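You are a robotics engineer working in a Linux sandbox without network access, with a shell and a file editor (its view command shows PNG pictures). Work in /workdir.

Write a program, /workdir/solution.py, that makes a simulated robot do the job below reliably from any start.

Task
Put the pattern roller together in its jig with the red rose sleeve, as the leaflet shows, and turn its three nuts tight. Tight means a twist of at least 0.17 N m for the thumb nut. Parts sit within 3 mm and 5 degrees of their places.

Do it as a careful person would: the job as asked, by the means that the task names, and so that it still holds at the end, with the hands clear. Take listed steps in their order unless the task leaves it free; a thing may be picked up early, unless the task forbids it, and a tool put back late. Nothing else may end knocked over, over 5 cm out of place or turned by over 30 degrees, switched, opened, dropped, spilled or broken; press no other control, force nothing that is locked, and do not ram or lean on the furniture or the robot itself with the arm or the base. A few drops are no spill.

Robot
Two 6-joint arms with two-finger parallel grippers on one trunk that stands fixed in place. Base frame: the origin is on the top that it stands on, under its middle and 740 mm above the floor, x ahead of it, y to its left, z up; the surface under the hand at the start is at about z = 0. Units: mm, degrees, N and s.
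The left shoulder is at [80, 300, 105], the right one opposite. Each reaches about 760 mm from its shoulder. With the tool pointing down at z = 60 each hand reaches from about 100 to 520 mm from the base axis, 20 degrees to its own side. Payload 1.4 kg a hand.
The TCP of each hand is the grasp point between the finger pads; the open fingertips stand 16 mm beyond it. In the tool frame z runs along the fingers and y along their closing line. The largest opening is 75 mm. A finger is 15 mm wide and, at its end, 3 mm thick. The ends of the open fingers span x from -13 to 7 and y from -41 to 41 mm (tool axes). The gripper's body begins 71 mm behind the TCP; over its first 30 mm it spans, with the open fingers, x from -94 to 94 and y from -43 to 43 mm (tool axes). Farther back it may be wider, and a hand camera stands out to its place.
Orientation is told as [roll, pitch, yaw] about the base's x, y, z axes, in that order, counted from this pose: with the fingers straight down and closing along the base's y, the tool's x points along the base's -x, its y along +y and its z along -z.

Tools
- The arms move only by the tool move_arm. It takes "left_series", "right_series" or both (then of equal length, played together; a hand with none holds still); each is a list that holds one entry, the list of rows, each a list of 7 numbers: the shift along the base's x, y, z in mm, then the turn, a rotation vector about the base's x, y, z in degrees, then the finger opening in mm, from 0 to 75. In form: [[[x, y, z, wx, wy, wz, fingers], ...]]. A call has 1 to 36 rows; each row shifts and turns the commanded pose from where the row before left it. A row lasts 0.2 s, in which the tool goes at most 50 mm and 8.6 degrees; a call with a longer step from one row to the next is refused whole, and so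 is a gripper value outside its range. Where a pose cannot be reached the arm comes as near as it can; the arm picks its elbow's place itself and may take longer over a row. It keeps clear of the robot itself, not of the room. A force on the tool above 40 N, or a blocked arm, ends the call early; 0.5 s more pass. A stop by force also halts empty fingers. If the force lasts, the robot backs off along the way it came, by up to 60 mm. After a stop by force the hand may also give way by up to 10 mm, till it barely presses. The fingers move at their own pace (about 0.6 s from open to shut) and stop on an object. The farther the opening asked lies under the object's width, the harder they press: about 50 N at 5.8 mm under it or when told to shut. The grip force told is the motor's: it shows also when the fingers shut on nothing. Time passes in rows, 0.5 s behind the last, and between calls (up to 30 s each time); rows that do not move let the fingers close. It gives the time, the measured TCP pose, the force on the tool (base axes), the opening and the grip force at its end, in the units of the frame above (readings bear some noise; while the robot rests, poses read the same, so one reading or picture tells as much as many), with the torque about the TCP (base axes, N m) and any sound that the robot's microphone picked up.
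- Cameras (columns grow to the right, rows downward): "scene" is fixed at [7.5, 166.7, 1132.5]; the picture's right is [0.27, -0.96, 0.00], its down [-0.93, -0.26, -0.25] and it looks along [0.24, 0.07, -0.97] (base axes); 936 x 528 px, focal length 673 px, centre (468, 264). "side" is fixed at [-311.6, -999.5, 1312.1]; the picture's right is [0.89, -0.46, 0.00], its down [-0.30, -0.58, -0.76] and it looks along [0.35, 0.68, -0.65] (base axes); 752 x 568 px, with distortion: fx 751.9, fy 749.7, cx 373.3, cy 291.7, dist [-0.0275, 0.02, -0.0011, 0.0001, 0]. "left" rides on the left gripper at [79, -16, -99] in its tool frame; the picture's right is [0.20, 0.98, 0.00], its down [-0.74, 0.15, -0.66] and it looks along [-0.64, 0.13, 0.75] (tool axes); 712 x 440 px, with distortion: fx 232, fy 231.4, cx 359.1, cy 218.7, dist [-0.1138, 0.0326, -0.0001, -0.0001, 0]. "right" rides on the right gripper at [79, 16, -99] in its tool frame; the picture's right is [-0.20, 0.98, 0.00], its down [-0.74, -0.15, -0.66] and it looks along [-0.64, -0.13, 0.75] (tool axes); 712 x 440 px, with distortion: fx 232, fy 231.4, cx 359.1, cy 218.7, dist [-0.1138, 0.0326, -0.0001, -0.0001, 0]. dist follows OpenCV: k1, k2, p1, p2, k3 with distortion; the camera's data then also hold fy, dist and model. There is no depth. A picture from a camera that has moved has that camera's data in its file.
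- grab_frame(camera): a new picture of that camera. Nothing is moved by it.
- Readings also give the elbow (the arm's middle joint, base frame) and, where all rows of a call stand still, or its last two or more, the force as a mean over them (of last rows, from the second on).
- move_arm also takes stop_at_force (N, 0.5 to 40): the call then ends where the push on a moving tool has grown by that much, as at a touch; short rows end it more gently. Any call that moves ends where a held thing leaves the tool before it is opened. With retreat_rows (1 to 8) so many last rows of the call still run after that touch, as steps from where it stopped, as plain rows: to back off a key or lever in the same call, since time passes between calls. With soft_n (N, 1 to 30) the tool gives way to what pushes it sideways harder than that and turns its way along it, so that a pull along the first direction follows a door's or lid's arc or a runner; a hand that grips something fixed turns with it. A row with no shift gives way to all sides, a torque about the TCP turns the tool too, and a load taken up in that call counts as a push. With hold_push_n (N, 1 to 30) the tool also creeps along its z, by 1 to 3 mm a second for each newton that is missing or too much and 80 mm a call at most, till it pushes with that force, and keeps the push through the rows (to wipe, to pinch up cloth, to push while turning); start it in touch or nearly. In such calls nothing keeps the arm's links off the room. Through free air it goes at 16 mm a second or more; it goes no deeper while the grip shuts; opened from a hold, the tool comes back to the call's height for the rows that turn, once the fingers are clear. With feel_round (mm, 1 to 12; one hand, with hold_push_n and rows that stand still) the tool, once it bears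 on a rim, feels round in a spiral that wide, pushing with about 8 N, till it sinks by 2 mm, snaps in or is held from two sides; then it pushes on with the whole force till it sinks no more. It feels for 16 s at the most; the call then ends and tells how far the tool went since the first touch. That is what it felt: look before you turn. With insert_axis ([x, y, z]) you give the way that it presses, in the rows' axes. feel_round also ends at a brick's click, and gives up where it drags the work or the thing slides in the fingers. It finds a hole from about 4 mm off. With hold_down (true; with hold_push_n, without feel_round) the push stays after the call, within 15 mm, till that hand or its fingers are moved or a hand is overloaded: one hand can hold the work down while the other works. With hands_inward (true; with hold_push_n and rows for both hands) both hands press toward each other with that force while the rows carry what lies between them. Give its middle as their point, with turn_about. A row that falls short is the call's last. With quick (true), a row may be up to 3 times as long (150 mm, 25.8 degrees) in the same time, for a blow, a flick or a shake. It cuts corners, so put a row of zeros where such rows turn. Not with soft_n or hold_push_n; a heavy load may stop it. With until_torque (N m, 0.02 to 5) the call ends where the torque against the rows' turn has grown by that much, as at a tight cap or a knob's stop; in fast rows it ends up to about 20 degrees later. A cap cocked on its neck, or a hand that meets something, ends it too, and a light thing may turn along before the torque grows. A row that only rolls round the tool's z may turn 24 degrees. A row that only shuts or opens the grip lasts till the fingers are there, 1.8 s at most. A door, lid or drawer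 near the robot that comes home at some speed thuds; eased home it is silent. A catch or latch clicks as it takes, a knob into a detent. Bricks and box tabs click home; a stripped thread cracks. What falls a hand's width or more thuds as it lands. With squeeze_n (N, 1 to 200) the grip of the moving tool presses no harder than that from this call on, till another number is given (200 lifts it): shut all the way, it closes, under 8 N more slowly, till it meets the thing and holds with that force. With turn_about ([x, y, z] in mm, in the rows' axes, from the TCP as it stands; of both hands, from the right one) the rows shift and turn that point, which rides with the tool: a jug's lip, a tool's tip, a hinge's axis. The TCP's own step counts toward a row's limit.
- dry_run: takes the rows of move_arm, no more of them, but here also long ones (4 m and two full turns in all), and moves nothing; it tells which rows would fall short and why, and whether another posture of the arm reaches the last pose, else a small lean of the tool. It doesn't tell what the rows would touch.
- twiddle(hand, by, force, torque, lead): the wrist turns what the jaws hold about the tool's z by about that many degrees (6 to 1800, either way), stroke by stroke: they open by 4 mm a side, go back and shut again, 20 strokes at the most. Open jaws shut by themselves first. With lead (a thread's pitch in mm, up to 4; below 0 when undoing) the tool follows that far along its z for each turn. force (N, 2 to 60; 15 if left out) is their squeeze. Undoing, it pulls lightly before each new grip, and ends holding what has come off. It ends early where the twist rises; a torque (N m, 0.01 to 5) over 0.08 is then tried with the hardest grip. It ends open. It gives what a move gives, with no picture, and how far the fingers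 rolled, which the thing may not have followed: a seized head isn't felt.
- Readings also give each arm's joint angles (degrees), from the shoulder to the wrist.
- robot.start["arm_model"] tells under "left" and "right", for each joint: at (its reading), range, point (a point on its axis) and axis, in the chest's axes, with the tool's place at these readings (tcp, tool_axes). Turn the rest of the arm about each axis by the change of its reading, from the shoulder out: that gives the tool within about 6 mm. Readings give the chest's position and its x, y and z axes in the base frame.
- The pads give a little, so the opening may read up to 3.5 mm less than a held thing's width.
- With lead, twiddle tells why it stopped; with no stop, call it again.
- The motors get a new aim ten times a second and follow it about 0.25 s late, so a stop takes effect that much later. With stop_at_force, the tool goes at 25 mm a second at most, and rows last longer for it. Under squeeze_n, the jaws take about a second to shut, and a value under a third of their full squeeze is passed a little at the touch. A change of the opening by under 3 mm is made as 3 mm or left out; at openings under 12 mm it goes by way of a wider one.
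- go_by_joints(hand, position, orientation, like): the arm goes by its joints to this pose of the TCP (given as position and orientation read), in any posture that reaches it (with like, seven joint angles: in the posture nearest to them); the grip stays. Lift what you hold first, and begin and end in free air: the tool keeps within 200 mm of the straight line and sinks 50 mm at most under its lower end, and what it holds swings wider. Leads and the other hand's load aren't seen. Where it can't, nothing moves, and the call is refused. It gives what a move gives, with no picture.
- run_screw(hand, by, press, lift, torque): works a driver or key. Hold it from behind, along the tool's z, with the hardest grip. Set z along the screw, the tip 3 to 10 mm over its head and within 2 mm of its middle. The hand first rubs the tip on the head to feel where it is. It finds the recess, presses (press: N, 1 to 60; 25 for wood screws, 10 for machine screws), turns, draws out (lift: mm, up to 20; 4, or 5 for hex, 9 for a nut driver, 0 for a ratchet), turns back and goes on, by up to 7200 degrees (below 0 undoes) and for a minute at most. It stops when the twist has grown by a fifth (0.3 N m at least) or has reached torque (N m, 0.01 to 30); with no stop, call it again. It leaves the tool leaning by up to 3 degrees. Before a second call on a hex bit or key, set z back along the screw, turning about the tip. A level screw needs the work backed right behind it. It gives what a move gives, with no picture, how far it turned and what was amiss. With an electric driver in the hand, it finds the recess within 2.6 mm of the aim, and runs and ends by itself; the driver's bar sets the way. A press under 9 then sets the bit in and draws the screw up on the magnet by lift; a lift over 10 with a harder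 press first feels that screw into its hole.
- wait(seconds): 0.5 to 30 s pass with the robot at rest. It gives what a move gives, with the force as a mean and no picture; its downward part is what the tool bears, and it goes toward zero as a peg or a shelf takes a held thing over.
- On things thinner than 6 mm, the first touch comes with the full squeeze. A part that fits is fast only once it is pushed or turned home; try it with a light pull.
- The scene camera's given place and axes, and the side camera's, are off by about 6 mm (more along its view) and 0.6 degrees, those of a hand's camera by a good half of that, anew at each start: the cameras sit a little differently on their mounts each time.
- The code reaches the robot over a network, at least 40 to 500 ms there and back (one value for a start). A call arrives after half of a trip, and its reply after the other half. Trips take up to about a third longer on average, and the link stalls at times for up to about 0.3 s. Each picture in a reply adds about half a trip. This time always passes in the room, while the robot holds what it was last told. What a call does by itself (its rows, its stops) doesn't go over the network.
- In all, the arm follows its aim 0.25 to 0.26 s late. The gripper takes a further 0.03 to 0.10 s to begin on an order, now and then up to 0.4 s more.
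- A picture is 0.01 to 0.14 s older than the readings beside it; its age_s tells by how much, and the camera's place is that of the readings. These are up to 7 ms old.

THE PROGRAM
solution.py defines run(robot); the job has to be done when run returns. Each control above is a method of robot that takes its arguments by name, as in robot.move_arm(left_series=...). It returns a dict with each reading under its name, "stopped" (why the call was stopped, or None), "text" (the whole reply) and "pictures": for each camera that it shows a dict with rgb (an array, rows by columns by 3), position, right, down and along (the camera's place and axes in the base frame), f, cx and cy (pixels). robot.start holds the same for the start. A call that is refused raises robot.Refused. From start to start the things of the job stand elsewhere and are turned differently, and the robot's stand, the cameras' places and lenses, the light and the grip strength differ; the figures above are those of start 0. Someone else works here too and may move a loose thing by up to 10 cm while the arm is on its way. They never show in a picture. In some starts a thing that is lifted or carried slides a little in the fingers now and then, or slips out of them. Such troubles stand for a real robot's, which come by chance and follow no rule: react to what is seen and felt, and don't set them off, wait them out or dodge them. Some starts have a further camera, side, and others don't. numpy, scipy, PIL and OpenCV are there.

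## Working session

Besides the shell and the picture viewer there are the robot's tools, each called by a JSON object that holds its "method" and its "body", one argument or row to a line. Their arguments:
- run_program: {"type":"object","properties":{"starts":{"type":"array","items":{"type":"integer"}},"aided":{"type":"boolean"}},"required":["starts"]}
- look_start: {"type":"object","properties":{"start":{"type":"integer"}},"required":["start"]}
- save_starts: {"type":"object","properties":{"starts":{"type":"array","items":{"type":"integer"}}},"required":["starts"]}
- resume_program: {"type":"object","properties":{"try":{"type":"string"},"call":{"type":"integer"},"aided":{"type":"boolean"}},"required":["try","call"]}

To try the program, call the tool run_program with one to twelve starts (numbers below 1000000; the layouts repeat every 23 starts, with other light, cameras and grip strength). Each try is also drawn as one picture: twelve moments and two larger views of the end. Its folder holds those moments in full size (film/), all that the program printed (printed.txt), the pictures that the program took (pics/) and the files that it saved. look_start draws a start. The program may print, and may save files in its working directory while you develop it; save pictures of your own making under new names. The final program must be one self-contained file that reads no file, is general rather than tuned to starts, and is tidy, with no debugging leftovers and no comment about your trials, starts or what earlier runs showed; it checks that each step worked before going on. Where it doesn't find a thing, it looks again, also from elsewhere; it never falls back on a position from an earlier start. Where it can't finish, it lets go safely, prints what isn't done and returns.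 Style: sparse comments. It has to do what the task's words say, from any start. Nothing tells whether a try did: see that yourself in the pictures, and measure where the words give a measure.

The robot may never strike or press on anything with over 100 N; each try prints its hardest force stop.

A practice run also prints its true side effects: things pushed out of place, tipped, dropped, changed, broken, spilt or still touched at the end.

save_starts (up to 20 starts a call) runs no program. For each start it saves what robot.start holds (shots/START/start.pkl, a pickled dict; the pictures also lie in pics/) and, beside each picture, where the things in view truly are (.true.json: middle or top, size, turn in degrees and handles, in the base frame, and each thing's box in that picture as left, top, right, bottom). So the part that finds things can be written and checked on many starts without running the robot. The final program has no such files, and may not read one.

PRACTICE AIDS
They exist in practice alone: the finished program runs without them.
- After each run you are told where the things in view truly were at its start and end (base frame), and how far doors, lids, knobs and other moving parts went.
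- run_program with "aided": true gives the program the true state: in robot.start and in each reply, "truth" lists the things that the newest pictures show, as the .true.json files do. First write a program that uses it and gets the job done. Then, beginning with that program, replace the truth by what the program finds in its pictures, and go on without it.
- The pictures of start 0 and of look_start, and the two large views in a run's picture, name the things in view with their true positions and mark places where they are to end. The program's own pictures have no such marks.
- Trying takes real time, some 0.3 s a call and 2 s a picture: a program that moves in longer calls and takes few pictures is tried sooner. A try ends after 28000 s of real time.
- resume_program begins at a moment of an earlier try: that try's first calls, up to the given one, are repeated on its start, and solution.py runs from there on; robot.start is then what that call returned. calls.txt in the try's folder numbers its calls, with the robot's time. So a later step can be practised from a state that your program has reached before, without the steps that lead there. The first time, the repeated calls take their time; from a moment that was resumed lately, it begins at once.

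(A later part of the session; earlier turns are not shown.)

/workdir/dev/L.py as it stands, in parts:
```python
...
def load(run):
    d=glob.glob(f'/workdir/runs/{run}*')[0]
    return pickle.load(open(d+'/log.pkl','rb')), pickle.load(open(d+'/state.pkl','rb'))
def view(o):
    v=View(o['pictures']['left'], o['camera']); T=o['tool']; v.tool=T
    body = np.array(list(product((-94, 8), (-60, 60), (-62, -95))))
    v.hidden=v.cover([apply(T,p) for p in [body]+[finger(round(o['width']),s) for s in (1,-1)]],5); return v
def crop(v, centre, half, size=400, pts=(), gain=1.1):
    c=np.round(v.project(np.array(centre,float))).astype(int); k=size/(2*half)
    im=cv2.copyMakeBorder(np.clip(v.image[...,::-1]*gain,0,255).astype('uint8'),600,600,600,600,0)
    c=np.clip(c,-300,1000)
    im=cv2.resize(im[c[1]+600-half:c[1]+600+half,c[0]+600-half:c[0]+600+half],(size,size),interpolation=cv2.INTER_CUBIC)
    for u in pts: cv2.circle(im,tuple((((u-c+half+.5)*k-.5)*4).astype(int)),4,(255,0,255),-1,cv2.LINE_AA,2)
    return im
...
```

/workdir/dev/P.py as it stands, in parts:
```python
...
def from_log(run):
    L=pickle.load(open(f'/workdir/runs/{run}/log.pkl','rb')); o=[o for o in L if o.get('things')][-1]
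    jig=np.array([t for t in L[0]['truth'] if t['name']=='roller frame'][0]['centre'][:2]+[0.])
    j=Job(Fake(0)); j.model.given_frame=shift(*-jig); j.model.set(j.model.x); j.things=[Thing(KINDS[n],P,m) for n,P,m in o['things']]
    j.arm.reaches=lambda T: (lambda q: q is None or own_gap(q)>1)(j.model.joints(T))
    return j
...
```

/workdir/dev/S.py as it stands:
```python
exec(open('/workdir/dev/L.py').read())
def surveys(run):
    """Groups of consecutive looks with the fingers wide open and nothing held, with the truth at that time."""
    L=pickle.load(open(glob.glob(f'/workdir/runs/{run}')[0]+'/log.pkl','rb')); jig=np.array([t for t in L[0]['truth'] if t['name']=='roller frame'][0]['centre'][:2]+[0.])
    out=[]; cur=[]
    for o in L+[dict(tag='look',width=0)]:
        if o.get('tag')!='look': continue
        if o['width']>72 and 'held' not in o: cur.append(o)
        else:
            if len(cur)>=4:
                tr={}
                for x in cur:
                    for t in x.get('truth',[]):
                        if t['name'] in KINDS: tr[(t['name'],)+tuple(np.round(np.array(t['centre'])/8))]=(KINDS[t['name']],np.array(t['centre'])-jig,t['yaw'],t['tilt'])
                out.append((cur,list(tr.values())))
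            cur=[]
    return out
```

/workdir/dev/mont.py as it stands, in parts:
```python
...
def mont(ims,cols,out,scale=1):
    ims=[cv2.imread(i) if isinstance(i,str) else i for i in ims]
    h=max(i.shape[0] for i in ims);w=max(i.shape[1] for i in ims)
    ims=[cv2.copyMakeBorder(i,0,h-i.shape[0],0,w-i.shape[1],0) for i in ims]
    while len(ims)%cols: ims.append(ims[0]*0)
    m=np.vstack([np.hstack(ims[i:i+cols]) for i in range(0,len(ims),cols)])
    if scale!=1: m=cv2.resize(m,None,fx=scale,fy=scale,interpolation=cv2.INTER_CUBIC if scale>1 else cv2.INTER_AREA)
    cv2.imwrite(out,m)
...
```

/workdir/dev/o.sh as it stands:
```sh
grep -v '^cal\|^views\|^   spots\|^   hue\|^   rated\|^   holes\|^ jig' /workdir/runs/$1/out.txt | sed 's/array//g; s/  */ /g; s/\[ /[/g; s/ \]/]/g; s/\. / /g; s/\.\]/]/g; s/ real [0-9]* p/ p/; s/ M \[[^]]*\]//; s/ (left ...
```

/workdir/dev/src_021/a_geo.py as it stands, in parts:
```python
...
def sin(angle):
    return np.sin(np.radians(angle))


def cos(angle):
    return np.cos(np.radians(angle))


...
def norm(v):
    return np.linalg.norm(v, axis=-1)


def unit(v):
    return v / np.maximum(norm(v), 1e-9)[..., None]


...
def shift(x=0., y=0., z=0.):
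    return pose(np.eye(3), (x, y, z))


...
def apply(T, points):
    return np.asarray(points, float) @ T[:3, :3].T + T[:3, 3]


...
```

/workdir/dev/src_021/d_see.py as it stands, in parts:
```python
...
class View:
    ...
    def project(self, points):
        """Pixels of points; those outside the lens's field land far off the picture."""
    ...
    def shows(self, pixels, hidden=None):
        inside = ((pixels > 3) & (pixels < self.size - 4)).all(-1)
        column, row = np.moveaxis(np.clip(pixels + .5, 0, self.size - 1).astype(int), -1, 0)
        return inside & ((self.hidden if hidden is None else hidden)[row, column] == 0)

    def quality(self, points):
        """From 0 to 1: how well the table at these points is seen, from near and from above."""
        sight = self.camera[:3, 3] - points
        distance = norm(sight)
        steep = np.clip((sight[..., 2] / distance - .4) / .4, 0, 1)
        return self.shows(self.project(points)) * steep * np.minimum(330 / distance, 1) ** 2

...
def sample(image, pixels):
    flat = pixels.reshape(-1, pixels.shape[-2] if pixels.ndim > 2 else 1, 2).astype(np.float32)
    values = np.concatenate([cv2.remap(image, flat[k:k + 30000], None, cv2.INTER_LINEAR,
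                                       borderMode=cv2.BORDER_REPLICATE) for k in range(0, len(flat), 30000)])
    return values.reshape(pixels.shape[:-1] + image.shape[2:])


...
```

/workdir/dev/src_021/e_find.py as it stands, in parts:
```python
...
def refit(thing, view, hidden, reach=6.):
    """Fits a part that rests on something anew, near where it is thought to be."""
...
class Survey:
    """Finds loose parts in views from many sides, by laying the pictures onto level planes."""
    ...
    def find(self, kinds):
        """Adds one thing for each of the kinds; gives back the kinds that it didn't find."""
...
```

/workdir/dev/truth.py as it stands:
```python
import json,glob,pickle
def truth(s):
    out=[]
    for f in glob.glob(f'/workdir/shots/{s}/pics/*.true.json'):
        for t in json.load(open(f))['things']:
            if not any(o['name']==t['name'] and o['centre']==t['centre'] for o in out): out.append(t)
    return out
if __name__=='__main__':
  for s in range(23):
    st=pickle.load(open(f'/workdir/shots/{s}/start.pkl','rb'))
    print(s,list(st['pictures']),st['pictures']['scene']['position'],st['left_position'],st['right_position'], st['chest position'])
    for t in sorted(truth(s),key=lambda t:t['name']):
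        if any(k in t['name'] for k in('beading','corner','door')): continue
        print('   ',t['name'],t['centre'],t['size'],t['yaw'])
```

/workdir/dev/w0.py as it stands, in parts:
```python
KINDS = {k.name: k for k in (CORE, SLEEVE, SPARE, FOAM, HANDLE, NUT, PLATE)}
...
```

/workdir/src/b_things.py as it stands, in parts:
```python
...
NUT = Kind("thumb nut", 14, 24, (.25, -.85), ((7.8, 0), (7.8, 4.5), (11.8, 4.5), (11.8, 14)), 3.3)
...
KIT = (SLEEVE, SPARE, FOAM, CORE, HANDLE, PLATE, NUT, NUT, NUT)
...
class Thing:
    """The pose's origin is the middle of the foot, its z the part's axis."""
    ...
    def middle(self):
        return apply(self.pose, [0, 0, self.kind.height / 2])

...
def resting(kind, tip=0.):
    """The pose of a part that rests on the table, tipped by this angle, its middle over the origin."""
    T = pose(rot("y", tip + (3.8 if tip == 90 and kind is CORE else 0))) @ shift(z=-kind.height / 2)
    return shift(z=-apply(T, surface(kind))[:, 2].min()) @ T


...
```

View /workdir/runs/022_start96/film/08_293s.png

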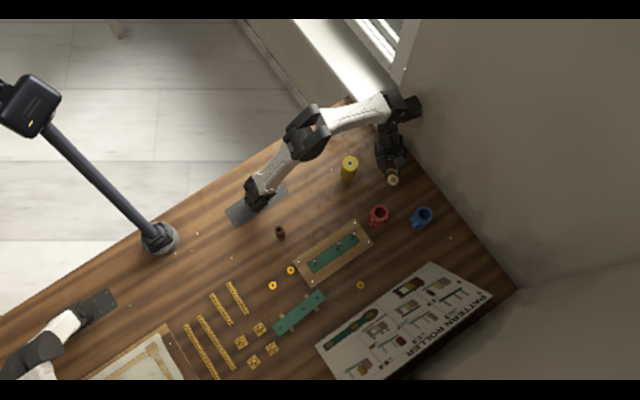

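View /workdir/runs/022_start92/film.png

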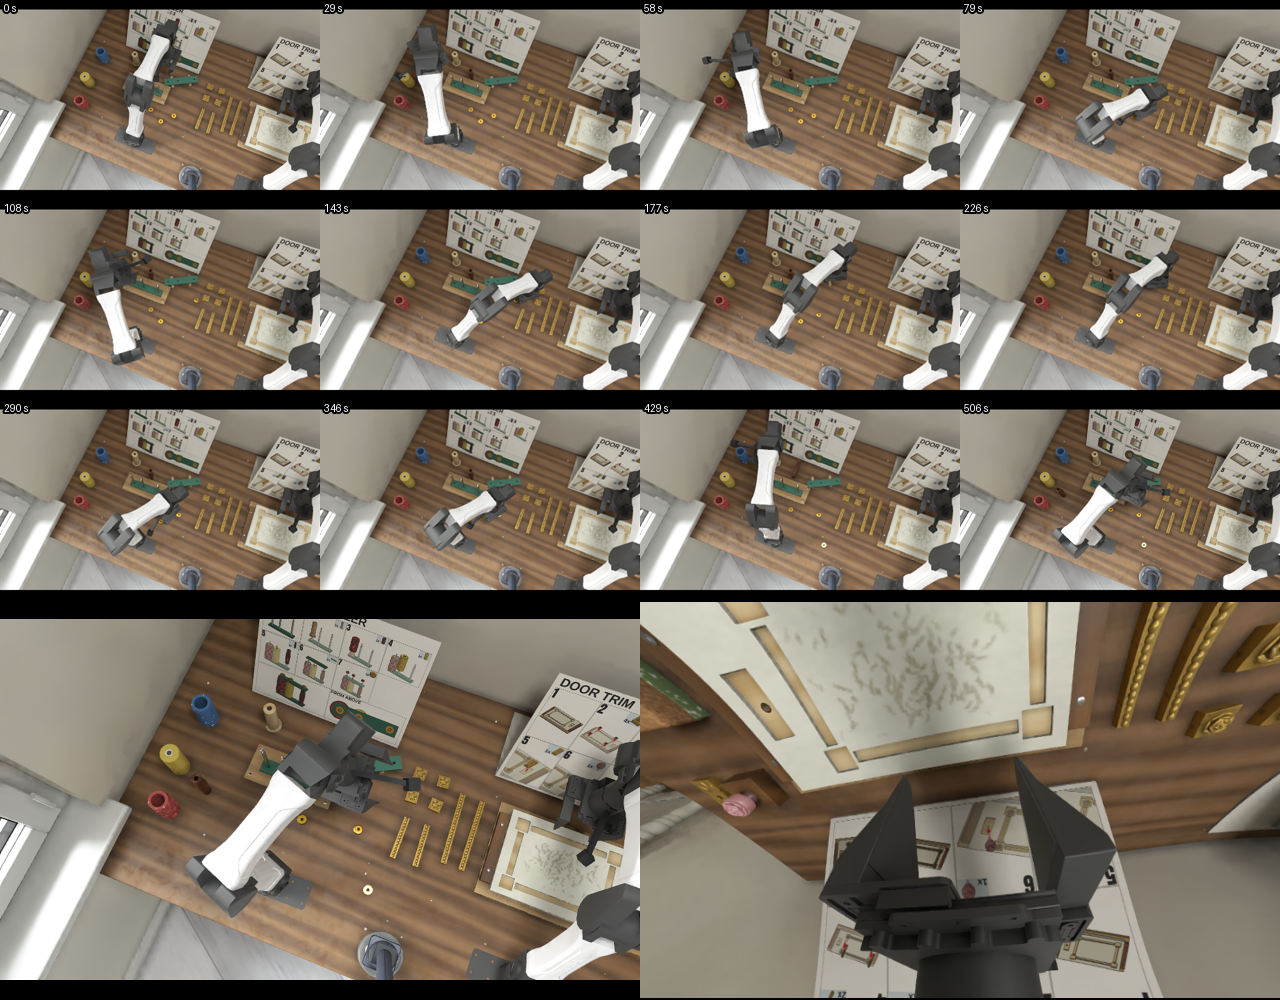

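```bash
cd /workdir; cat > dev/n1.py <<'E'
exec(open('/workdir/dev/L.py').read())
out=[]
for r in sorted(glob.glob('/workdir/runs/022_*')):
    L=pickle.load(open(r+'/log.pkl','rb')); jig=np.array([t for t in L[0]['truth'] if t['name']=='roller frame'][0]['centre'][:2]+[0.])
    for o in L:
        if o.get('tag')!='look' or not o.get('truth') or o['width']>45: continue
        if o.get('held','thumb nut')!='thumb nut': continue
        nuts=[(np.array(t['centre'])-jig,t['yaw'],t['tilt']) for t in o['truth'] if t['name']=='thumb nut']
        if not nuts: continue
        c,yaw,tilt=min(nuts,key=lambda n:norm(n[0]-o['tool'][:3,3]))
        if norm(c-o['tool'][:3,3])>80: continue
        out.append(dict(run=r[-8:],n=o['n'],c=c,yaw=yaw,tilt=tilt,held='held' in o,o={k:o[k] for k in ('pictures','camera','tool','width','things','hold') if k in o}))
pickle.dump(out,open('/workdir/dev/nuts.pkl','wb'))
for i,x in enumerate(out): print(i,x['run'],x['n'],x['c'],x['tilt'],x['held'],round(norm(x['o']['camera'][:3,3]-x['c'])))
E
python3 dev/n1.py | awk '{print}' | grep -v ' 0.0 \| 1.0 ' | cut -c1-90; python3 dev/n1.py | wc -l; cat dev/mont.py
```

```text
0 start101 44 [  36. -154.    7.] 0 False 155
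1 start101 69 [  36. -154.    7.] 0 False 170
2 start101 80 [  37. -153.    7.] 0 True 139
3 start101 82 [  38. -153.   44.] 1 True 139
8 start101 133 [-171. -177.   40.] 106 True 136
9 start101 161 [-166. -170.   12.] 90 False 175
11 start101 172 [-164. -170.   55.] 90 True 137
12 start101 176 [-173. -198.   38.] 92 True 138
13 start101 184 [-176. -199.   12.] 90 False 152
14 start101 193 [-176. -198.   12.] 90 True 136
15 start101 195 [-176. -198.   57.] 90 True 136
16 start101 198 [-173. -202.   35.] 13 True 138
17 start101 209 [-170. -205.    7.] 0 False 173
18 start101 219 [-170. -205.    7.] 0 True 138
19 start101 221 [-170. -205.   43.] 0 True 138
20 start102 42 [-100.  -13.    7.] 0 False 169
21 start102 51 [-100.  -13.    7.] 0 True 137
22 start102 53 [-99. -14.  44.] 1 True 137
26 start102 93 [-197. -250.   31.] 172 True 137
27 start104 43 [ -41. -140.    7.] 0 False 175
28 start104 66 [-101. -223.    7.] 0 False 172
29 start104 74 [-101. -223.    7.] 0 True 139
30 start104 76 [-100. -224.   44.] 0 True 139
31 start104 101 [ -18. -273.    7.] 0 False 172
32 start104 107 [ -20. -273.    7.] 0 True 138
33 start104 109 [ -20. -272.   43.] 0 True 140
34 start104 114 [-196.  225.   32.] 0 True 140
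35 start104 207 [-195.  223.    7.] 0 False 171
36 start104 216 [-195.  224.    8.] 0 True 140
37 start104 218 [-195.  224.   42.] 0 True 141
41 start104 282 [   6. -201.   31.] 163 True 139
45 start104 385 [  72. -204.    7.] 0 False 172
46 start104 392 [  72. -204.    7.] 1 True 140
47 start104 394 [  73. -204.   42.] 1 True 141
48 start104 397 [  28. -226.   31.] 2 True 140
49 start106 42 [-96. -32.   7.] 0 False 170
50 start106 48 [-96. -32.   7.] 0 True 140
51 start106 50 [-96. -32.  45.] 1 True 139
52 start106 77 [-104.  -17.    7.] 0 False 169
53 start106 85 [-104.  -17.    7.] 0 True 140
54 start106 87 [-105.  -18.   44.] 0 True 140
55 start106 90 [-221.  175.   31.] 1 True 141
56 start106 155 [-221.  174.    7.] 0 False 169
58 start106 162 [-222.  175.   43.] 0 True 140
59 start106 188 [-61. 150.   7.] 0 False 168
60 start106 196 [-62. 149.   7.] 0 True 139
61 start106 198 [-62. 148.  43.] 0 True 139
62 start106 203 [-222.  151.   31.] 1 True 140
63 start106 294 [ 89. -58.   7.] 0 False 170
64 start106 300 [ 89. -58.   7.] 0 True 139
65 start106 302 [ 89. -58.  43.] 0 True 139
66 start106 327 [163. -15.   7.] 0 False 168
67 start106 335 [163. -15.   7.] 0 True 144
68 start106 337 [162. -15.  41.] 0 True 144
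69 start106 340 [-72. 249.  31.] 0 True 143
70 start106 349 [-71. 249.   7.] 0 False 169
71 start106 360 [-72. 250.   7.] 0 True 140
72 start106 362 [-72. 250.  42.] 0 True 140
73 start106 365 [-120.  175.   32.] 1 True 139
74 start109 43 [94. 12.  7.] 0 False 161
75 start109 48 [94. 13.  7.] 0 True 129
76 start109 50 [94. 13. 43.] 0 True 130
80 start109 90 [-195.  179.   31.] 172 True 127
83 start109 279 [-168.  127.   37.] 101 True 130
84 start109 286 [-168.  132.   12.] 90 False 152
85 start109 292 [-167.  132.   12.] 90 True 130
86 start109 294 [-168.  130.   58.] 90 True 130
87 start109 297 [-169.  129.   32.] 10 True 131
88 start109 306 [-168.  130.    7.] 0 False 164
89 start109 313 [-168.  130.    7.] 0 True 131
90 start109 315 [-168.  130.   44.] 0 True 130
94 start109 359 [-220.  202.   34.] 179 True 129
95 _start92 47 [ -84. -181.    7.] 0 False 166
96 _start92 54 [ -85. -182.    7.] 0 True 135
97 _start92 56 [ -86. -181.   44.] 0 True 135
101 _start92 93 [ -68. -203.   29.] 179 True 136
102 _start93 49 [ -75. -208.    7.] 0 False 171
103 _start93 56 [ -74. -208.    7.] 0 True 141
104 _start93 58 [ -73. -209.   43.] 0 True 141
108 _start93 102 [-120.  253.   30.] 179 True 139
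113 _start95 98 [  -5. -198.    7.] 0 False 171
114 _start95 105 [  -6. -199.    7.] 0 True 139
115 _start95 107 [  -4. -199.   44.] 0 True 140
123 _start96 51 [-122. -173.    7.] 0 False 173
124 _start96 60 [-122. -173.    7.] 0 True 142
125 _start96 62 [-122. -173.   44.] 0 True 142
126 _start96 89 [ -97. -182.    7.] 0 False 173
127 _start96 94 [ -96. -182.    7.] 0 True 143
128 _start96 96 [ -97. -182.   44.] 0 True 143
129 _start96 99 [ -20. -202.   31.] 1 True 143
130 _start96 275 [ -22. -201.    7.] 0 False 173
131 _start96 284 [ -22. -201.    7.] 0 True 143
132 _start96 286 [ -22. -201.   43.] 0 True 144
133 _start96 314 [  37. -223.    7.] 0 False 175
134 _start96 319 [  37. -222.    7.] 0 True 144
135 _start96 321 [  39. -222.   44.] 1 True 144
136 _start96 326 [ -45. -226.   32.] 1 True 145
137 _start98 39 [-164. -141.    7.] 0 False 174
138 _start98 47 [-163. -141.    7.] 0 True 143
139 _start98 49 [-163. -142.   43.] 0 True 143
140 _start98 233 [ -70. -144.    7.] 0 False 175
141 _start98 238 [ -70. -143.    7.] 0 True 143
142 _start98 240 [ -69. -143.   43.] 1 True 143
143 _start98 300 [ -23. -204.    7.] 0 False 174
144 _start98 306 [ -22. -203.    7.] 0 True 142
145 _start98 308 [ -23. -202.   41.] 1 True 142
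146 _start98 311 [-146. -151.   32.] 1 True 142
147
import cv2,numpy as np,sys
def mont(ims,cols,out,scale=1):
    ims=[cv2.imread(i) if isinstance(i,str) else i for i in ims]
    h=max(i.shape[0] for i in ims);w=max(i.shape[1] for i in ims)
    ims=[cv2.copyMakeBorder(i,0,h-i.shape[0],0,w-i.shape[1],0) for i in ims]
    while len(ims)%cols: ims.append(ims[0]*0)
    m=np.vstack([np.hstack(ims[i:i+cols]) for i in range(0,len(ims),cols)])
    if scale!=1: m=cv2.resize(m,None,fx=scale,fy=scale,interpolation=cv2.INTER_CUBIC if scale>1 else cv2.INTER_AREA)
    cv2.imwrite(out,m)
if __name__=='__main__': mont(sys.argv[3:],int(sys.argv[1]),'/workdir/pics/t.png',float(sys.argv[2]))
```

```bash
cd /workdir; cat > dev/n2.py <<'E'
exec(open('/workdir/dev/L.py').read())
N=pickle.load(open('/workdir/dev/nuts.pkl','rb'))
ims=[]
def tile(i):
    x=N[i]; v=view(x['o']); im=crop(v,x['c'],30,200,gain=1.2); cv2.putText(im,f"{i} {x['run'][-3:]} t{x['tilt']}",(2,14),0,.45,(255,255,255),1); return im
down=[i for i,x in enumerate(N) if x['tilt']>170]; print([(i,N[i]['held']) for i in down])
hd=[i for i in down if not N[i]['held']][:14]; 
up=[i for i,x in enumerate(N) if x['tilt']<5 and not x['held']][::3][:7]
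h1=[i for i in down if N[i]['held'] and N[i]['c'][2]>38][:7]; h2=[i for i,x in enumerate(N) if x['tilt']<5 and x['held'] and x['c'][2]>38][::4][:7]
hd=(hd+[9,13,84]*3)[:14]
mont([tile(i) for i in hd+up+h1+h2],7,'/workdir/pics/t.png')
E
python3 dev/n2.py
```

```text
[(4, False), (5, False), (6, True), (7, True), (23, False), (24, True), (25, True), (26, True), (38, False), (39, True), (40, True), (42, False), (43, True), (44, True), (77, False), (78, True), (79, True), (80, True), (81, True), (82, True), (91, False), (92, True), (93, True), (94, True), (98, False), (99, True), (100, True), (101, True), (105, False), (106, True), (107, True), (108, True), (109, False), (110, False), (111, True), (112, True), (116, False), (117, True), (118, True), (119, True), (120, True), (121, True), (122, True)]
```

View /workdir/pics/t.png

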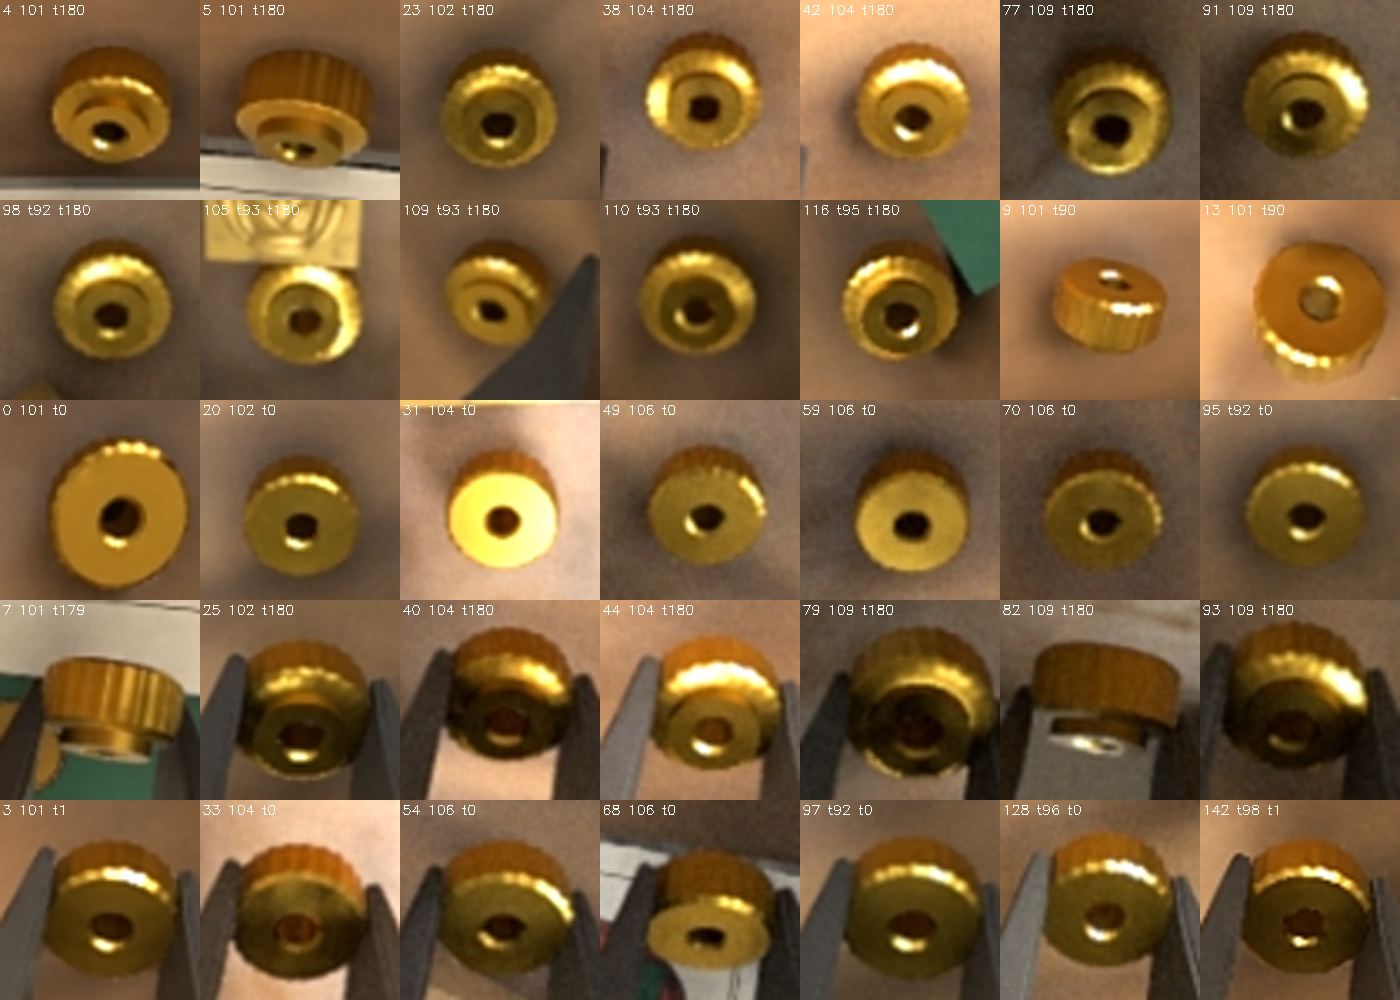

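```bash
cd /workdir; cat > dev/n3.py <<'E'
exec(open('/workdir/dev/L.py').read())
N=pickle.load(open('/workdir/dev/nuts.pkl','rb'))
def relief(view,T,lo=5.5,hi=9.6,q=50):
    r=np.arange(lo,hi,.5); a=np.arange(0,360,10.)
    P=np.stack([np.outer(cos(a),r),np.outer(sin(a),r),np.full((len(a),len(r)),14.)],-1)
    px=view.project(apply(T,P)); g=np.log(sample(view.image,px)[...,:2].mean(-1)+20); ok=view.shows(px).all(1)
    d=np.abs(g[:,2:]-g[:,:-2]).max(1)[ok]; d2=np.abs(g[:,4:]+g[:,:-4]-2*g[:,2:-2]).max(1)[ok]
    return np.percentile(d,[50,75]),np.percentile(d2,[50,75])
R=[]
for i,x in enumerate(N):
    if 5<x['tilt']<170: continue
    v=view(x['o']); c=x['c']
    if x['held'] and c[2]<20: continue
    f=refit(Thing(NUT,shift(c[0],c[1],c[2]-7)),v,v.hidden); g=refit(Thing(NUT,shift(c[0],c[1],c[2]-7)@resting(NUT,180)),v,v.hidden)
    ob=np.degrees(np.arccos(unit(v.camera[:3,3]-c)[2]))
    R.append((x['held'],x['tilt']>90,i,round(ob),round(f.share,2),round(g.share,2),*np.round(np.concatenate(relief(v,f.pose)),2)))
for held in (0,1):
    for down in (0,1):
        A=np.array([r[2:] for r in R if r[0]==held and r[1]==down],float); print('held',held,'down',down,len(A))
        if down and not held: print(A)
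        else: print(np.percentile(A[:,1:],[0,10,50,90,100],axis=0))
E
python3 dev/n3.py
```

```text
held 0 down 0 28
[[15.    0.73  0.4   0.01  0.02  0.01  0.02]
 [27.7   0.88  0.44  0.02  0.04  0.03  0.04]
 [29.    0.94  0.51  0.04  0.08  0.04  0.07]
 [33.    0.98  0.58  0.06  0.16  0.06  0.15]
 [45.    0.98  0.6   0.09  0.2   0.08  0.2 ]]
held 0 down 1 12
[[  4.    44.     0.7    0.81   0.16   0.3    0.18   0.36]
 [  5.    65.     0.41   0.87   0.26   0.31   0.22   0.28]
 [ 23.    28.     0.87   0.85   0.26   0.37   0.25   0.3 ]
 [ 38.    28.     0.81   0.84   0.21   0.44   0.31   0.41]
 [ 42.    29.     0.78   0.8    0.25   0.39   0.23   0.33]
 [ 77.    26.     0.74   0.82   0.35   0.55   0.35   0.62]
 [ 91.    28.     0.76   0.69   0.25   0.46   0.28   0.59]
 [ 98.    28.     0.86   0.77   0.21   0.36   0.23   0.37]
 [105.    27.     0.73   0.74   0.37   0.5    0.34   0.47]
 [109.    37.     0.68   0.92   0.12   0.18   0.14   0.19]
 [110.    28.     0.85   0.75   0.28   0.37   0.22   0.3 ]
 [116.    27.     0.85   0.82   0.36   0.48   0.32   0.49]]
held 1 down 0 35
[[33.    0.54  0.39  0.04  0.04  0.03  0.05]
 [35.    0.8   0.46  0.06  0.11  0.06  0.12]
 [36.    0.92  0.52  0.13  0.29  0.14  0.28]
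 [41.    1.    0.6   0.33  0.54  0.32  0.52]
 [55.    1.    0.67  0.39  0.61  0.37  0.66]]
held 1 down 1 20
[[33.    0.39  0.64  0.06  0.09  0.03  0.08]
 [33.9   0.44  0.67  0.29  0.39  0.28  0.36]
 [35.5   0.54  0.77  0.42  0.52  0.35  0.44]
 [46.5   0.69  0.9   0.52  0.68  0.45  0.61]
 [78.    0.81  0.9   0.61  0.8   0.5   0.74]]
```

```bash
cd /workdir; sh dev/o.sh 022_start95 400 | grep -B5 'no room to put the nut\|no room to put the thumb' | head -8 | cut -c1-200;  sh dev/o.sh 022_start96 400 | grep -B4 'no room to put the side' | head -6| cut -c1-200; sh dev/o.sh 022_start101 400 | sed -n '/DROPPED/,/no way to grip/p' | head -24 | cut -c1-200; sh dev/o.sh 022_start109 400 | grep -B12 'sleeve is not where' | cut -c1-200; sh dev/o.sh 022_start106 400 | grep -B4 'sleeve is not where' | cut -c1-200
```

```text
 anyway 0.82 0 0.83 180
 check 70 85 0.82 [1.7 -0.8 0.4 0 0 -0] T[84 -232 7] -130 180
 hold 34 [48 68] [6.9 0.1 -4.8 0.1 18.8 -0] mid [86.4 -227.3 11.9] 18.7 w 22.4 T[84 -232 7] -131 180
 hold 44 [88 88] [-0.2 -0.1 0.1 0.1 -0.3 -0] mid [86.5 -228.2 48.4] 18.3 w 22.4 T[84 -233 44] -131 180
REGAINED thumb nut T[84 -233 44] -131 180 setbacks 1
TROUBLE no room to put the thumb nut down # 144 t 173.9 T[-175 -120 7] 141 0 T[-18 -260 7] 167 0 T[84 -233 44] -131 180
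 hold 41 [82 82] [-0 0.1 0.1 0 -0.1 -0] mid [86.6 -228.3 48.3] 18.1 w 22.4 T[84 -233 44] -131 180
TROUBLE no room to put the thumb nut down # 145 t 173.9 T[-175 -120 7] 141 0 T[-18 -260 7] 167 0 T[84 -233 44] -131 180
 check 200 200 1.0 [-1.4 2.2 0.7 0 0 0.1] T[87 -163 18] -98 0
 hold 97 [96 96] [1.9 -0.1 -0.6 -0 0.2 0] mid [85.6 -162.2 19.2] 0.2 w 35.3 T[87 -163 18] -98 0
 hold 99 [98 98] [0.2 -0 -0 0 -0.1 0] mid [85 -162.3 61.4] 0.7 w 35.3 T[86 -163 60] -99 1
REGAINED side plate T[86 -163 60] -99 1 setbacks 1
TROUBLE no room to put the side plate down # 267 t 411.2 T[86 -163 60] -99 1
 hold 99 [98 98] [0 -0 -0 -0 -0.1 0] mid [85.1 -162.3 61.4] 0.7 w 35.3 T[86 -163 60] -99 1
 DROPPED # 84 t 174.8 p [31.4 -136.3 180.6] F [0.3, 0.0, -0.3] w 0.0 37.9 
TROUBLE dropped # 84 t 174.8 T[-78 -172 7] -50 0 T[11 -256 7] -154 0 T[154 -211 7] 179 180
survey 8 sl[121 69 47]/0 sl[71 269 47]/0 ro[-31 224 50]/0 co[-102 1 49]/0 ha[-170 -53 51]/0 pl[116 -78 18]/0 nu[13 -254 7]/0 nu[-76 -171 7]/0 nu[153 -209 7]/0
take thumb nut [153 -209.4 0.3] grip [-3.4 0 19.9] 20 0 40 [36.2 49.1 58.1 52.7 93.7 22.6] # 103 t 213.9
 anyway 0.69 0 0.81 180
 check 100 124 0.81 [4.1 0 13.9 23.5 178.5 0] T[154 -211 7] 179 180
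take thumb nut [157.1 -209.4 14.2] grip [7.4 0 -4.3] 135 90 40 [39.7 30.6 99.2 6.8 104.3 20.5] # 110 t 231.1
 anyway 0.87 180 0.53 151
 check 104 120 0.87 [2.5 -1.5 -0.2 0 -0 0] T[154 -211 7] 179 180
 hold 52 [60 81] [-1.4 0.3 2 0.1 4.9 -0.1] mid [161.2 -211 6.4] 175.1 w 22.2 T[154 -211 7] 179 180
 hold 54 [84 75] [0.1 -0 -0.3 0 0.5 -0] mid [159.5 -209.8 43.1] 174.1 w 22.2 T[153 -210 43] 179 179
 park [-163.5 -177.4 14.1] 90 100 [55.3 36.9 90.4 76.1 68.9 33.8]
 hold 40 [63 66] [-0.1 -0 -0.3 0.1 -0.3 -0.2] mid [-170.4 -175.4 37.1] 100.2 w 22.2 T[-171 -177 40] -157 106
TROUBLE no way to grip the thumb nut # 137 t 271.6 T[-78 -172 7] -50 0 T[11 -256 7] -154 0 T[-166 -170 12] 68 90
 DROPPED # 259 t 471.5 p [53.8 -51.2 168.3] F [0.1, -0.3, 1.6] w 0.0 40.8 
TROUBLE dropped # 259 t 471.5 T[75 -60 18] -96 90
survey 12 sl[121 68 46]/0 sl[70 271 46]/0 ro[-32 225 50]/0 co[-100 5 48]/0 ha[-170 -53 51]/0 nu[13 -254 7]/0 nu[-76 -171 7]/0 nu[-173 -176 7]/0
TROUBLE can't find the side plate # 286 t 535.2 T[75 -60 18] -96 90
survey 12 sl[121 69 47]/0 sl[70 270 46]/0 ro[-33 224 50]/0 co[-103 4 48]/0 ha[-169 -53 51]/0 nu[-174 -176 7]/0 nu[-78 -172 7]/0 nu[12 -256 7]/0
TROUBLE can't find the side plate # 313 t 598.6 T[75 -60 18] -96 90
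survey 12 sl[120 68 47]/0 sl[71 269 46]/0 ro[-32 224 50]/0 co[-103 4 48]/0 ha[-170 -53 51]/0 nu[-76 -170 7]/0 nu[-172 -175 7]/0 nu[14 -254 7]/0
TROUBLE can't find the side plate # 340 t 661.8 T[75 -60 18] -96 90
survey 12 sl[121 68 47]/0 sl[73 275 46]/0 ro[-32 226 50]/0 co[-102 3 48]/0 ha[-169 -53 51]/0 nu[-76 -170 7]/0 nu[13 -254 7]/0 nu[-173 -175 7]/0
LOST side plate
 check 119 167 0.71 [0.3 1.7 1.2 0.5 -0.3 0.4] 
 next ribbed sleeve 81 98
 next foam roller 118 164
 hold 60 [25 40] [2.5 1.6 21.7 -0.4 4.6 -0.2] mid [61.2 189.6 7.8] 85.4 w 49.6 
 hold 64 [31 44] [-7 1.1 1.4 -0.2 -20.4 0.3] mid [69.7 181.8 63.7] 108.0 w 49.6 
 park [-186.8 321.8 25.4] 90 90 [-81.3 20.9 99.1 37.3 92.2 -1.8]
 hold 70 [31 46] [3.9 0.8 6.8 -0.1 -21.3 0.1] mid [-195.1 277.6 23.9] 111.1 w 48.6 
 stop # 175 t 350.0 p [-197 287 67.3] F [0.8, 1.3, -0.3] w 48.6 7.2 row 4: the arm was blocked (forearm on something out
 stop # 176 t 351.2 p [-197.9 280.5 70.2] F [-1.0, -0.9, 0.9] w 48.6 7.4 row 2: force
 stop # 177 t 352.4 p [-198.5 276.8 70.9] F [1.7, 3.6, 0.1] w 48.6 7.3 row 2: force
take rose sleeve [-191 306.1 25.4] grip [5.2 0 79] 60 0 68 [-81.8 0.2 127.7 18.1 90.8 -2.7] # 179 t 355.4
 check 16 164 0.1 [-0.3 -6.6 -0.1 -0.1 0 -1] 
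TROUBLE the rose sleeve is not where it was # 185 t 362.7 
 park [-220 150 0] 0 0 [-78.8 6.4 121.2 48.1 91 1.5]
 hold 35 [94 76] [-0.3 -0 0.8 -0.1 -0.1 0] mid [-220.6 150.7 30] 0.4 w 22.2 T[-222 151 31] -117 1
take rose sleeve [-141.1 330.7 -1] grip [0 0 81] 26 None 68 [-71.9 25.9 83 46.7 98.6 16.4] # 208 t 398.6
 check 18 165 0.11 [-5.7 -4.4 -0 -0 -0 0] T[-83 257 48] 172 0
TROUBLE the rose sleeve is not where it was # 212 t 405.4 T[-83 257 48] 172 0
```

```bash
cd /workdir; cat > dev/s1.py <<'E'
exec(open('/workdir/dev/S.py').read())
ims=[]
for run,n,c in (('93',149,(122,260,18)),('93',362,(-112,7,15)),('98',78,(44,-300,12)),('109',212,(-312,271,26)),('101',286,(75,-60,18))):
    G=[g for g,_ in surveys('022_start'+run) if g[0]['n']<n][-1]; V=[view(o) for o in G if o['n']<=n][-16:]; c=np.array(c,float)
    V=sorted(V,key=lambda v:-v.quality(c))[:4]; print(run,[round(float(v.quality(c)),2) for v in V])
    ims+=[crop(v,c,80,300) for v in V]
mont(ims,4,'/workdir/pics/t.png')
E
python3 dev/s1.py
```

```text
93 [0.74, 0.68, 0.39, 0.0]
93 [1.0, 0.77, 0.67, 0.62]
98 [0.82, 0.53, 0.53, 0.52]
109 [1.0, 0.99, 0.36, 0.0]
101 [0.84, 0.72, 0.65, 0.63]
```

View /workdir/pics/t.png

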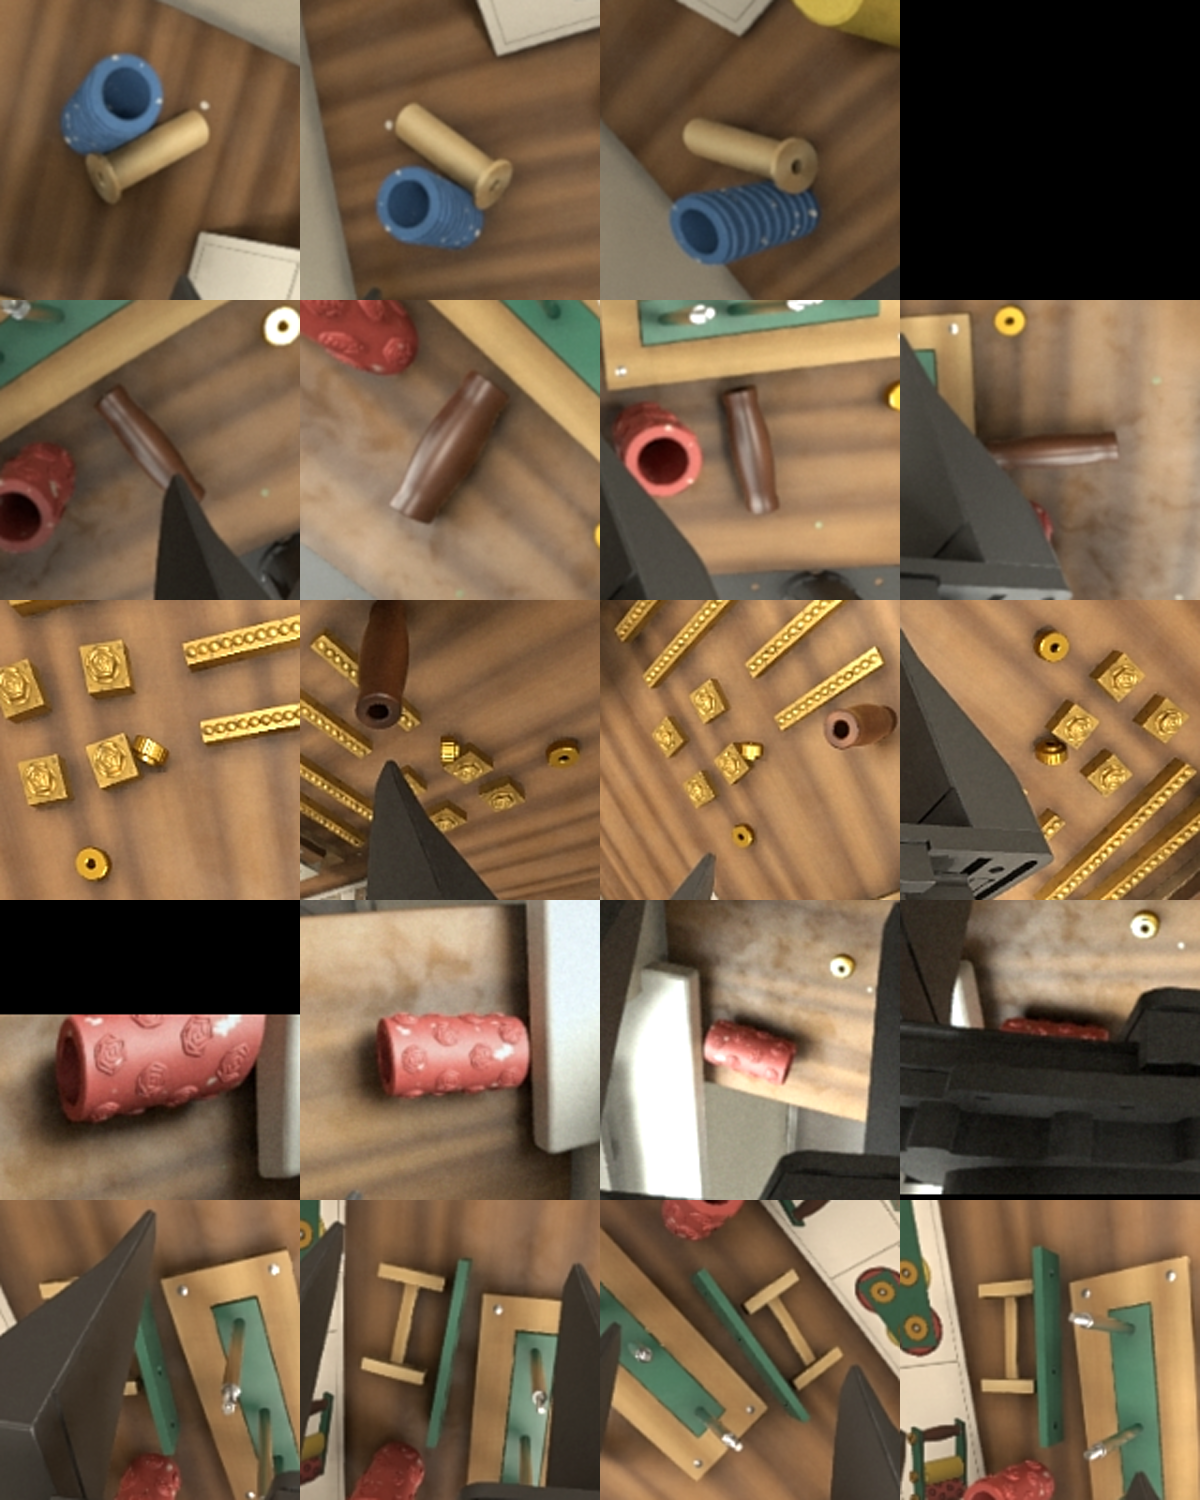

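```bash
cd /workdir; cat > dev/s2.py <<'E'
exec(open('/workdir/dev/S.py').read())
def group(run,n):
    L=pickle.load(open(f'/workdir/runs/{run}/log.pkl','rb')); G=[]
    for o in L[:n+1][::-1]:
        if o.get('tag')!='look': continue
        if o['width']>72 and 'held' not in o and (not G or [p.tobytes() for _,p,_ in o['things']]==[p.tobytes() for _,p,_ in G[0]['things']]): G.append(o)
        else: break
    return G[::-1]
if __name__=='__main__':
  for run,n,name in (('93',149,'core'),('93',362,'handle'),('102',139,'handle'),('102',256,'nut'),('109',212,'rose'),('98',270,'nut')):
    G=group('022_start'+run,n); V=[view(o) for o in G]; earlier=[Thing(KINDS[k],P,m) for k,P,m in G[0]['things']]
    lines=[]; say=lambda *a: lines.append(' '.join(map(str,a)))
    S=Survey(V,earlier); miss=S.find(list(KIT)); print('==',run,n,len(V),[k.name for k in miss],[t.middle.round() for t in S.things if name in t.kind.name])
    print('\n'.join(l[:230] for l in lines if name in l or (name=='nut' and 'spots' in l))[-1500:])
E
python3 dev/s2.py
```

```text
== 93 149 8 ['wooden core'] []
   hue wooden core [-112.    8.   50.] [0.22, -0.06]
   hue wooden core [ 180. -176.   50.] [-0.16, 0.11]
   hue wooden core [-92. 228.  50.] [0.05, 0.02]
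   rated wooden core [-92. 228.  50.] 0 [0.3  0.15] [50, 17]
   hue wooden core [ 34.   -64.    18.95] [0.0, -0.02]
   rated wooden core [ 34.   -64.    18.95] 94 [0.49 0.4 ] [80, 51]
   hue wooden core [-34.    66.    18.95] [-0.01, -0.01]
   rated wooden core [-34.    66.    18.95] 94 [0.64 0.34] [106, 59]
   hue wooden core [ 34.   -34.    18.95] [0.01, -0.02]
   rated wooden core [ 34.   -34.    18.95] 94 [0.57 0.36 0.35] [50, 59, 46]
   hue wooden core [34.   66.   18.95] [0.01, -0.01]
   rated wooden core [34.   66.   18.95] 94 [0.62 0.4  0.4 ] [102, 69, 65]
   hue wooden core [-34.   -64.    18.95] [-0.02, -0.01]
   rated wooden core [-34.   -64.    18.95] 94 [0.39 0.26] [52, 45]
   hue wooden core [34.   38.   18.95] [0.01, -0.02]
   rated wooden core [34.   38.   18.95] 94 [0.49 0.4  0.39] [85, 69, 63]
   hue wooden core [-34.    38.    18.95] [-0.01, -0.01]
   rated wooden core [-34.    38.    18.95] 94 [0.65 0.41] [39, 67]
   hue wooden core [-34.   -36.    18.95] [-0.02, -0.01]
   rated wooden core [-34.   -36.    18.95] 94 [0.4  0.49] [53, 40]
== 93 362 12 ['wooden handle'] []
   hue wooden handle [ 162. -174.   51.] [-0.4, 0.13]
   hue wooden handle [-112.     6.    14.5] [-0.21, 0.16]
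   hue wooden handle [-330.   326.    14.5] [-0.19, 0.06]
   hue wooden handle [-306.   326.    14.5] [-0.19, 0.05]
== 102 139 8 ['wooden handle'] []
   hue wooden handle [-184. -226.   51.] [-0.25, 0.11]
   hue wooden handle [ 170. -126.   51.] [-0.44, 0.2]
   hue wooden handle [-112. -268.   51.] [-0.24, 0.11]
   hue wooden handle [-112. -308.   51.] [-0.23, 0.11]
   hue wooden handle [170. -58.  51.] [-0.44, 0.19]
   hue wooden handle [170. -16.  51.] [-0.43, 0.2]
   hue wooden handle [ -94. -186.   51.] [-0.24, 0.12]
   hue wooden handle [ -50. -306.   51.] [-0.23, 0.09]
== 102 256 12 ['wooden handle', 'thumb nut'] [array([-196., -247.,    7.]), array([-68., -65.,   7.])]
   hue thumb nut [-198. -248.    7.] [-0.21, 0.25]
   rated thumb nut [-198. -248.    7.] 0 [0.94 0.94] [81, 81]
   hue thumb nut [-68. -64.   7.] [-0.03, 0.21]
   rated thumb nut [-68. -64.   7.] 0 [0.92 0.9  0.82] [79, 77, 63]
   hue thumb nut [-196.72 -247.58    6.96] [-0.22, 0.26]
   rated thumb nut [-196.72 -247.58    6.96] 0 [0.94 0.94] [81, 81]
   hue thumb nut [-70. -70.   7.] [-0.02, 0.24]
   rated thumb nut [-70. -70.   7.] 0 [0.92 0.91 0.82] [79, 78, 63]
   hue thumb nut [-68. -64.   7.] [-0.03, 0.21]
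   rated thumb nut [-68. -64.   7.] 0 [0.92 0.9  0.82] [79, 77, 63]
   hue thumb nut [-70. -70.   7.] [-0.02, 0.24]
   rated thumb nut [-70. -70.   7.] 0 [0.92 0.91 0.82] [79, 78, 63]
   spots [(array([ -38., -308.]), np.float32(0.37)), (array([ -92., -360.]), np.float32(0.3)), (array([ -90., -316.]), np.float32(0.3)), (array([  -6., -356.]), np.float32(0.24)), (array([ 118., -298.]), np.float32(0.24)), (array(
== 109 212 12 ['rose sleeve'] []
   hue rose sleeve [ 70.  268.   47.5] [-1.04, 0.2]
   hue rose sleeve [-72.  246.   47.5] [-0.58, -0.36]
   hue rose sleeve [-199.29  259.28   25.4 ] [-0.6, -0.03]
   hue rose sleeve [-298.   276.    25.4] [-0.18, 0.03]
   rated rose sleeve [-298.   276.    25.4] 90 [0.62 0.52] [108, 89]
   hue rose sleeve [-330.   234.    25.4] [-0.36, -0.01]
   hue rose sleeve [-330.   246.    25.4] [-0.26, 0.02]
   rated rose sleeve [-330.   246.    25.4] 90 [0.71 0.39] [87, 58]
   hue rose sleeve [ -56.  -336.    25.4] [-0.52, -0.08]
   hue rose sleeve [ -44.  -336.    25.4] [-0.52, -0.08]
   hue rose sleeve [192.   58.   25.4] [-0.71, 0.0]
   hue rose sleeve [192.  -50.   25.4] [-0.71, 0.01]
   hue rose sleeve [192.    2.   25.4] [-0.71, 0.01]
== 98 270 12 ['thumb nut', 'thumb nut'] [array([ 105., -234.,    7.])]
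   hue thumb nut [ -22. -204.    7.] [-0.2, 0.37]
   hue thumb nut [ 106. -234.    7.] [0.01, -0.07]
   rated thumb nut [ 106. -234.    7.] 0 [1. 1. 1.] [86, 85, 86]
   hue thumb nut [ 105.94 -233.45    7.1 ] [0.01, -0.07]
   rated thumb nut [ 105.94 -233.45    7.1 ] 0 [1. 1. 1.] [86, 85, 86]
   hue thumb nut [ -22. -204.    7.] [-0.2, 0.37]
   hue thumb nut [ -22. -204.    7.] [-0.2, 0.37]
   spots [(array([  42., -300.]), np.float32(0.4)), (array([  -8., -356.]), np.float32(0.34)), (array([  -8., -302.]), np.float32(0.31)), (array([ 124., -352.]), np.float32(0.3)), (array([ -38., -356.]), np.float32(0.3)), (array([
   spots [(array([  42., -300.]), np.float32(0.4)), (array([  -8., -356.]), np.float32(0.34)), (array([  -8., -302.]), np.float32(0.31)), (array([ 124., -352.]), np.float32(0.3)), (array([ -38., -356.]), np.float32(0.3)), (array([
```

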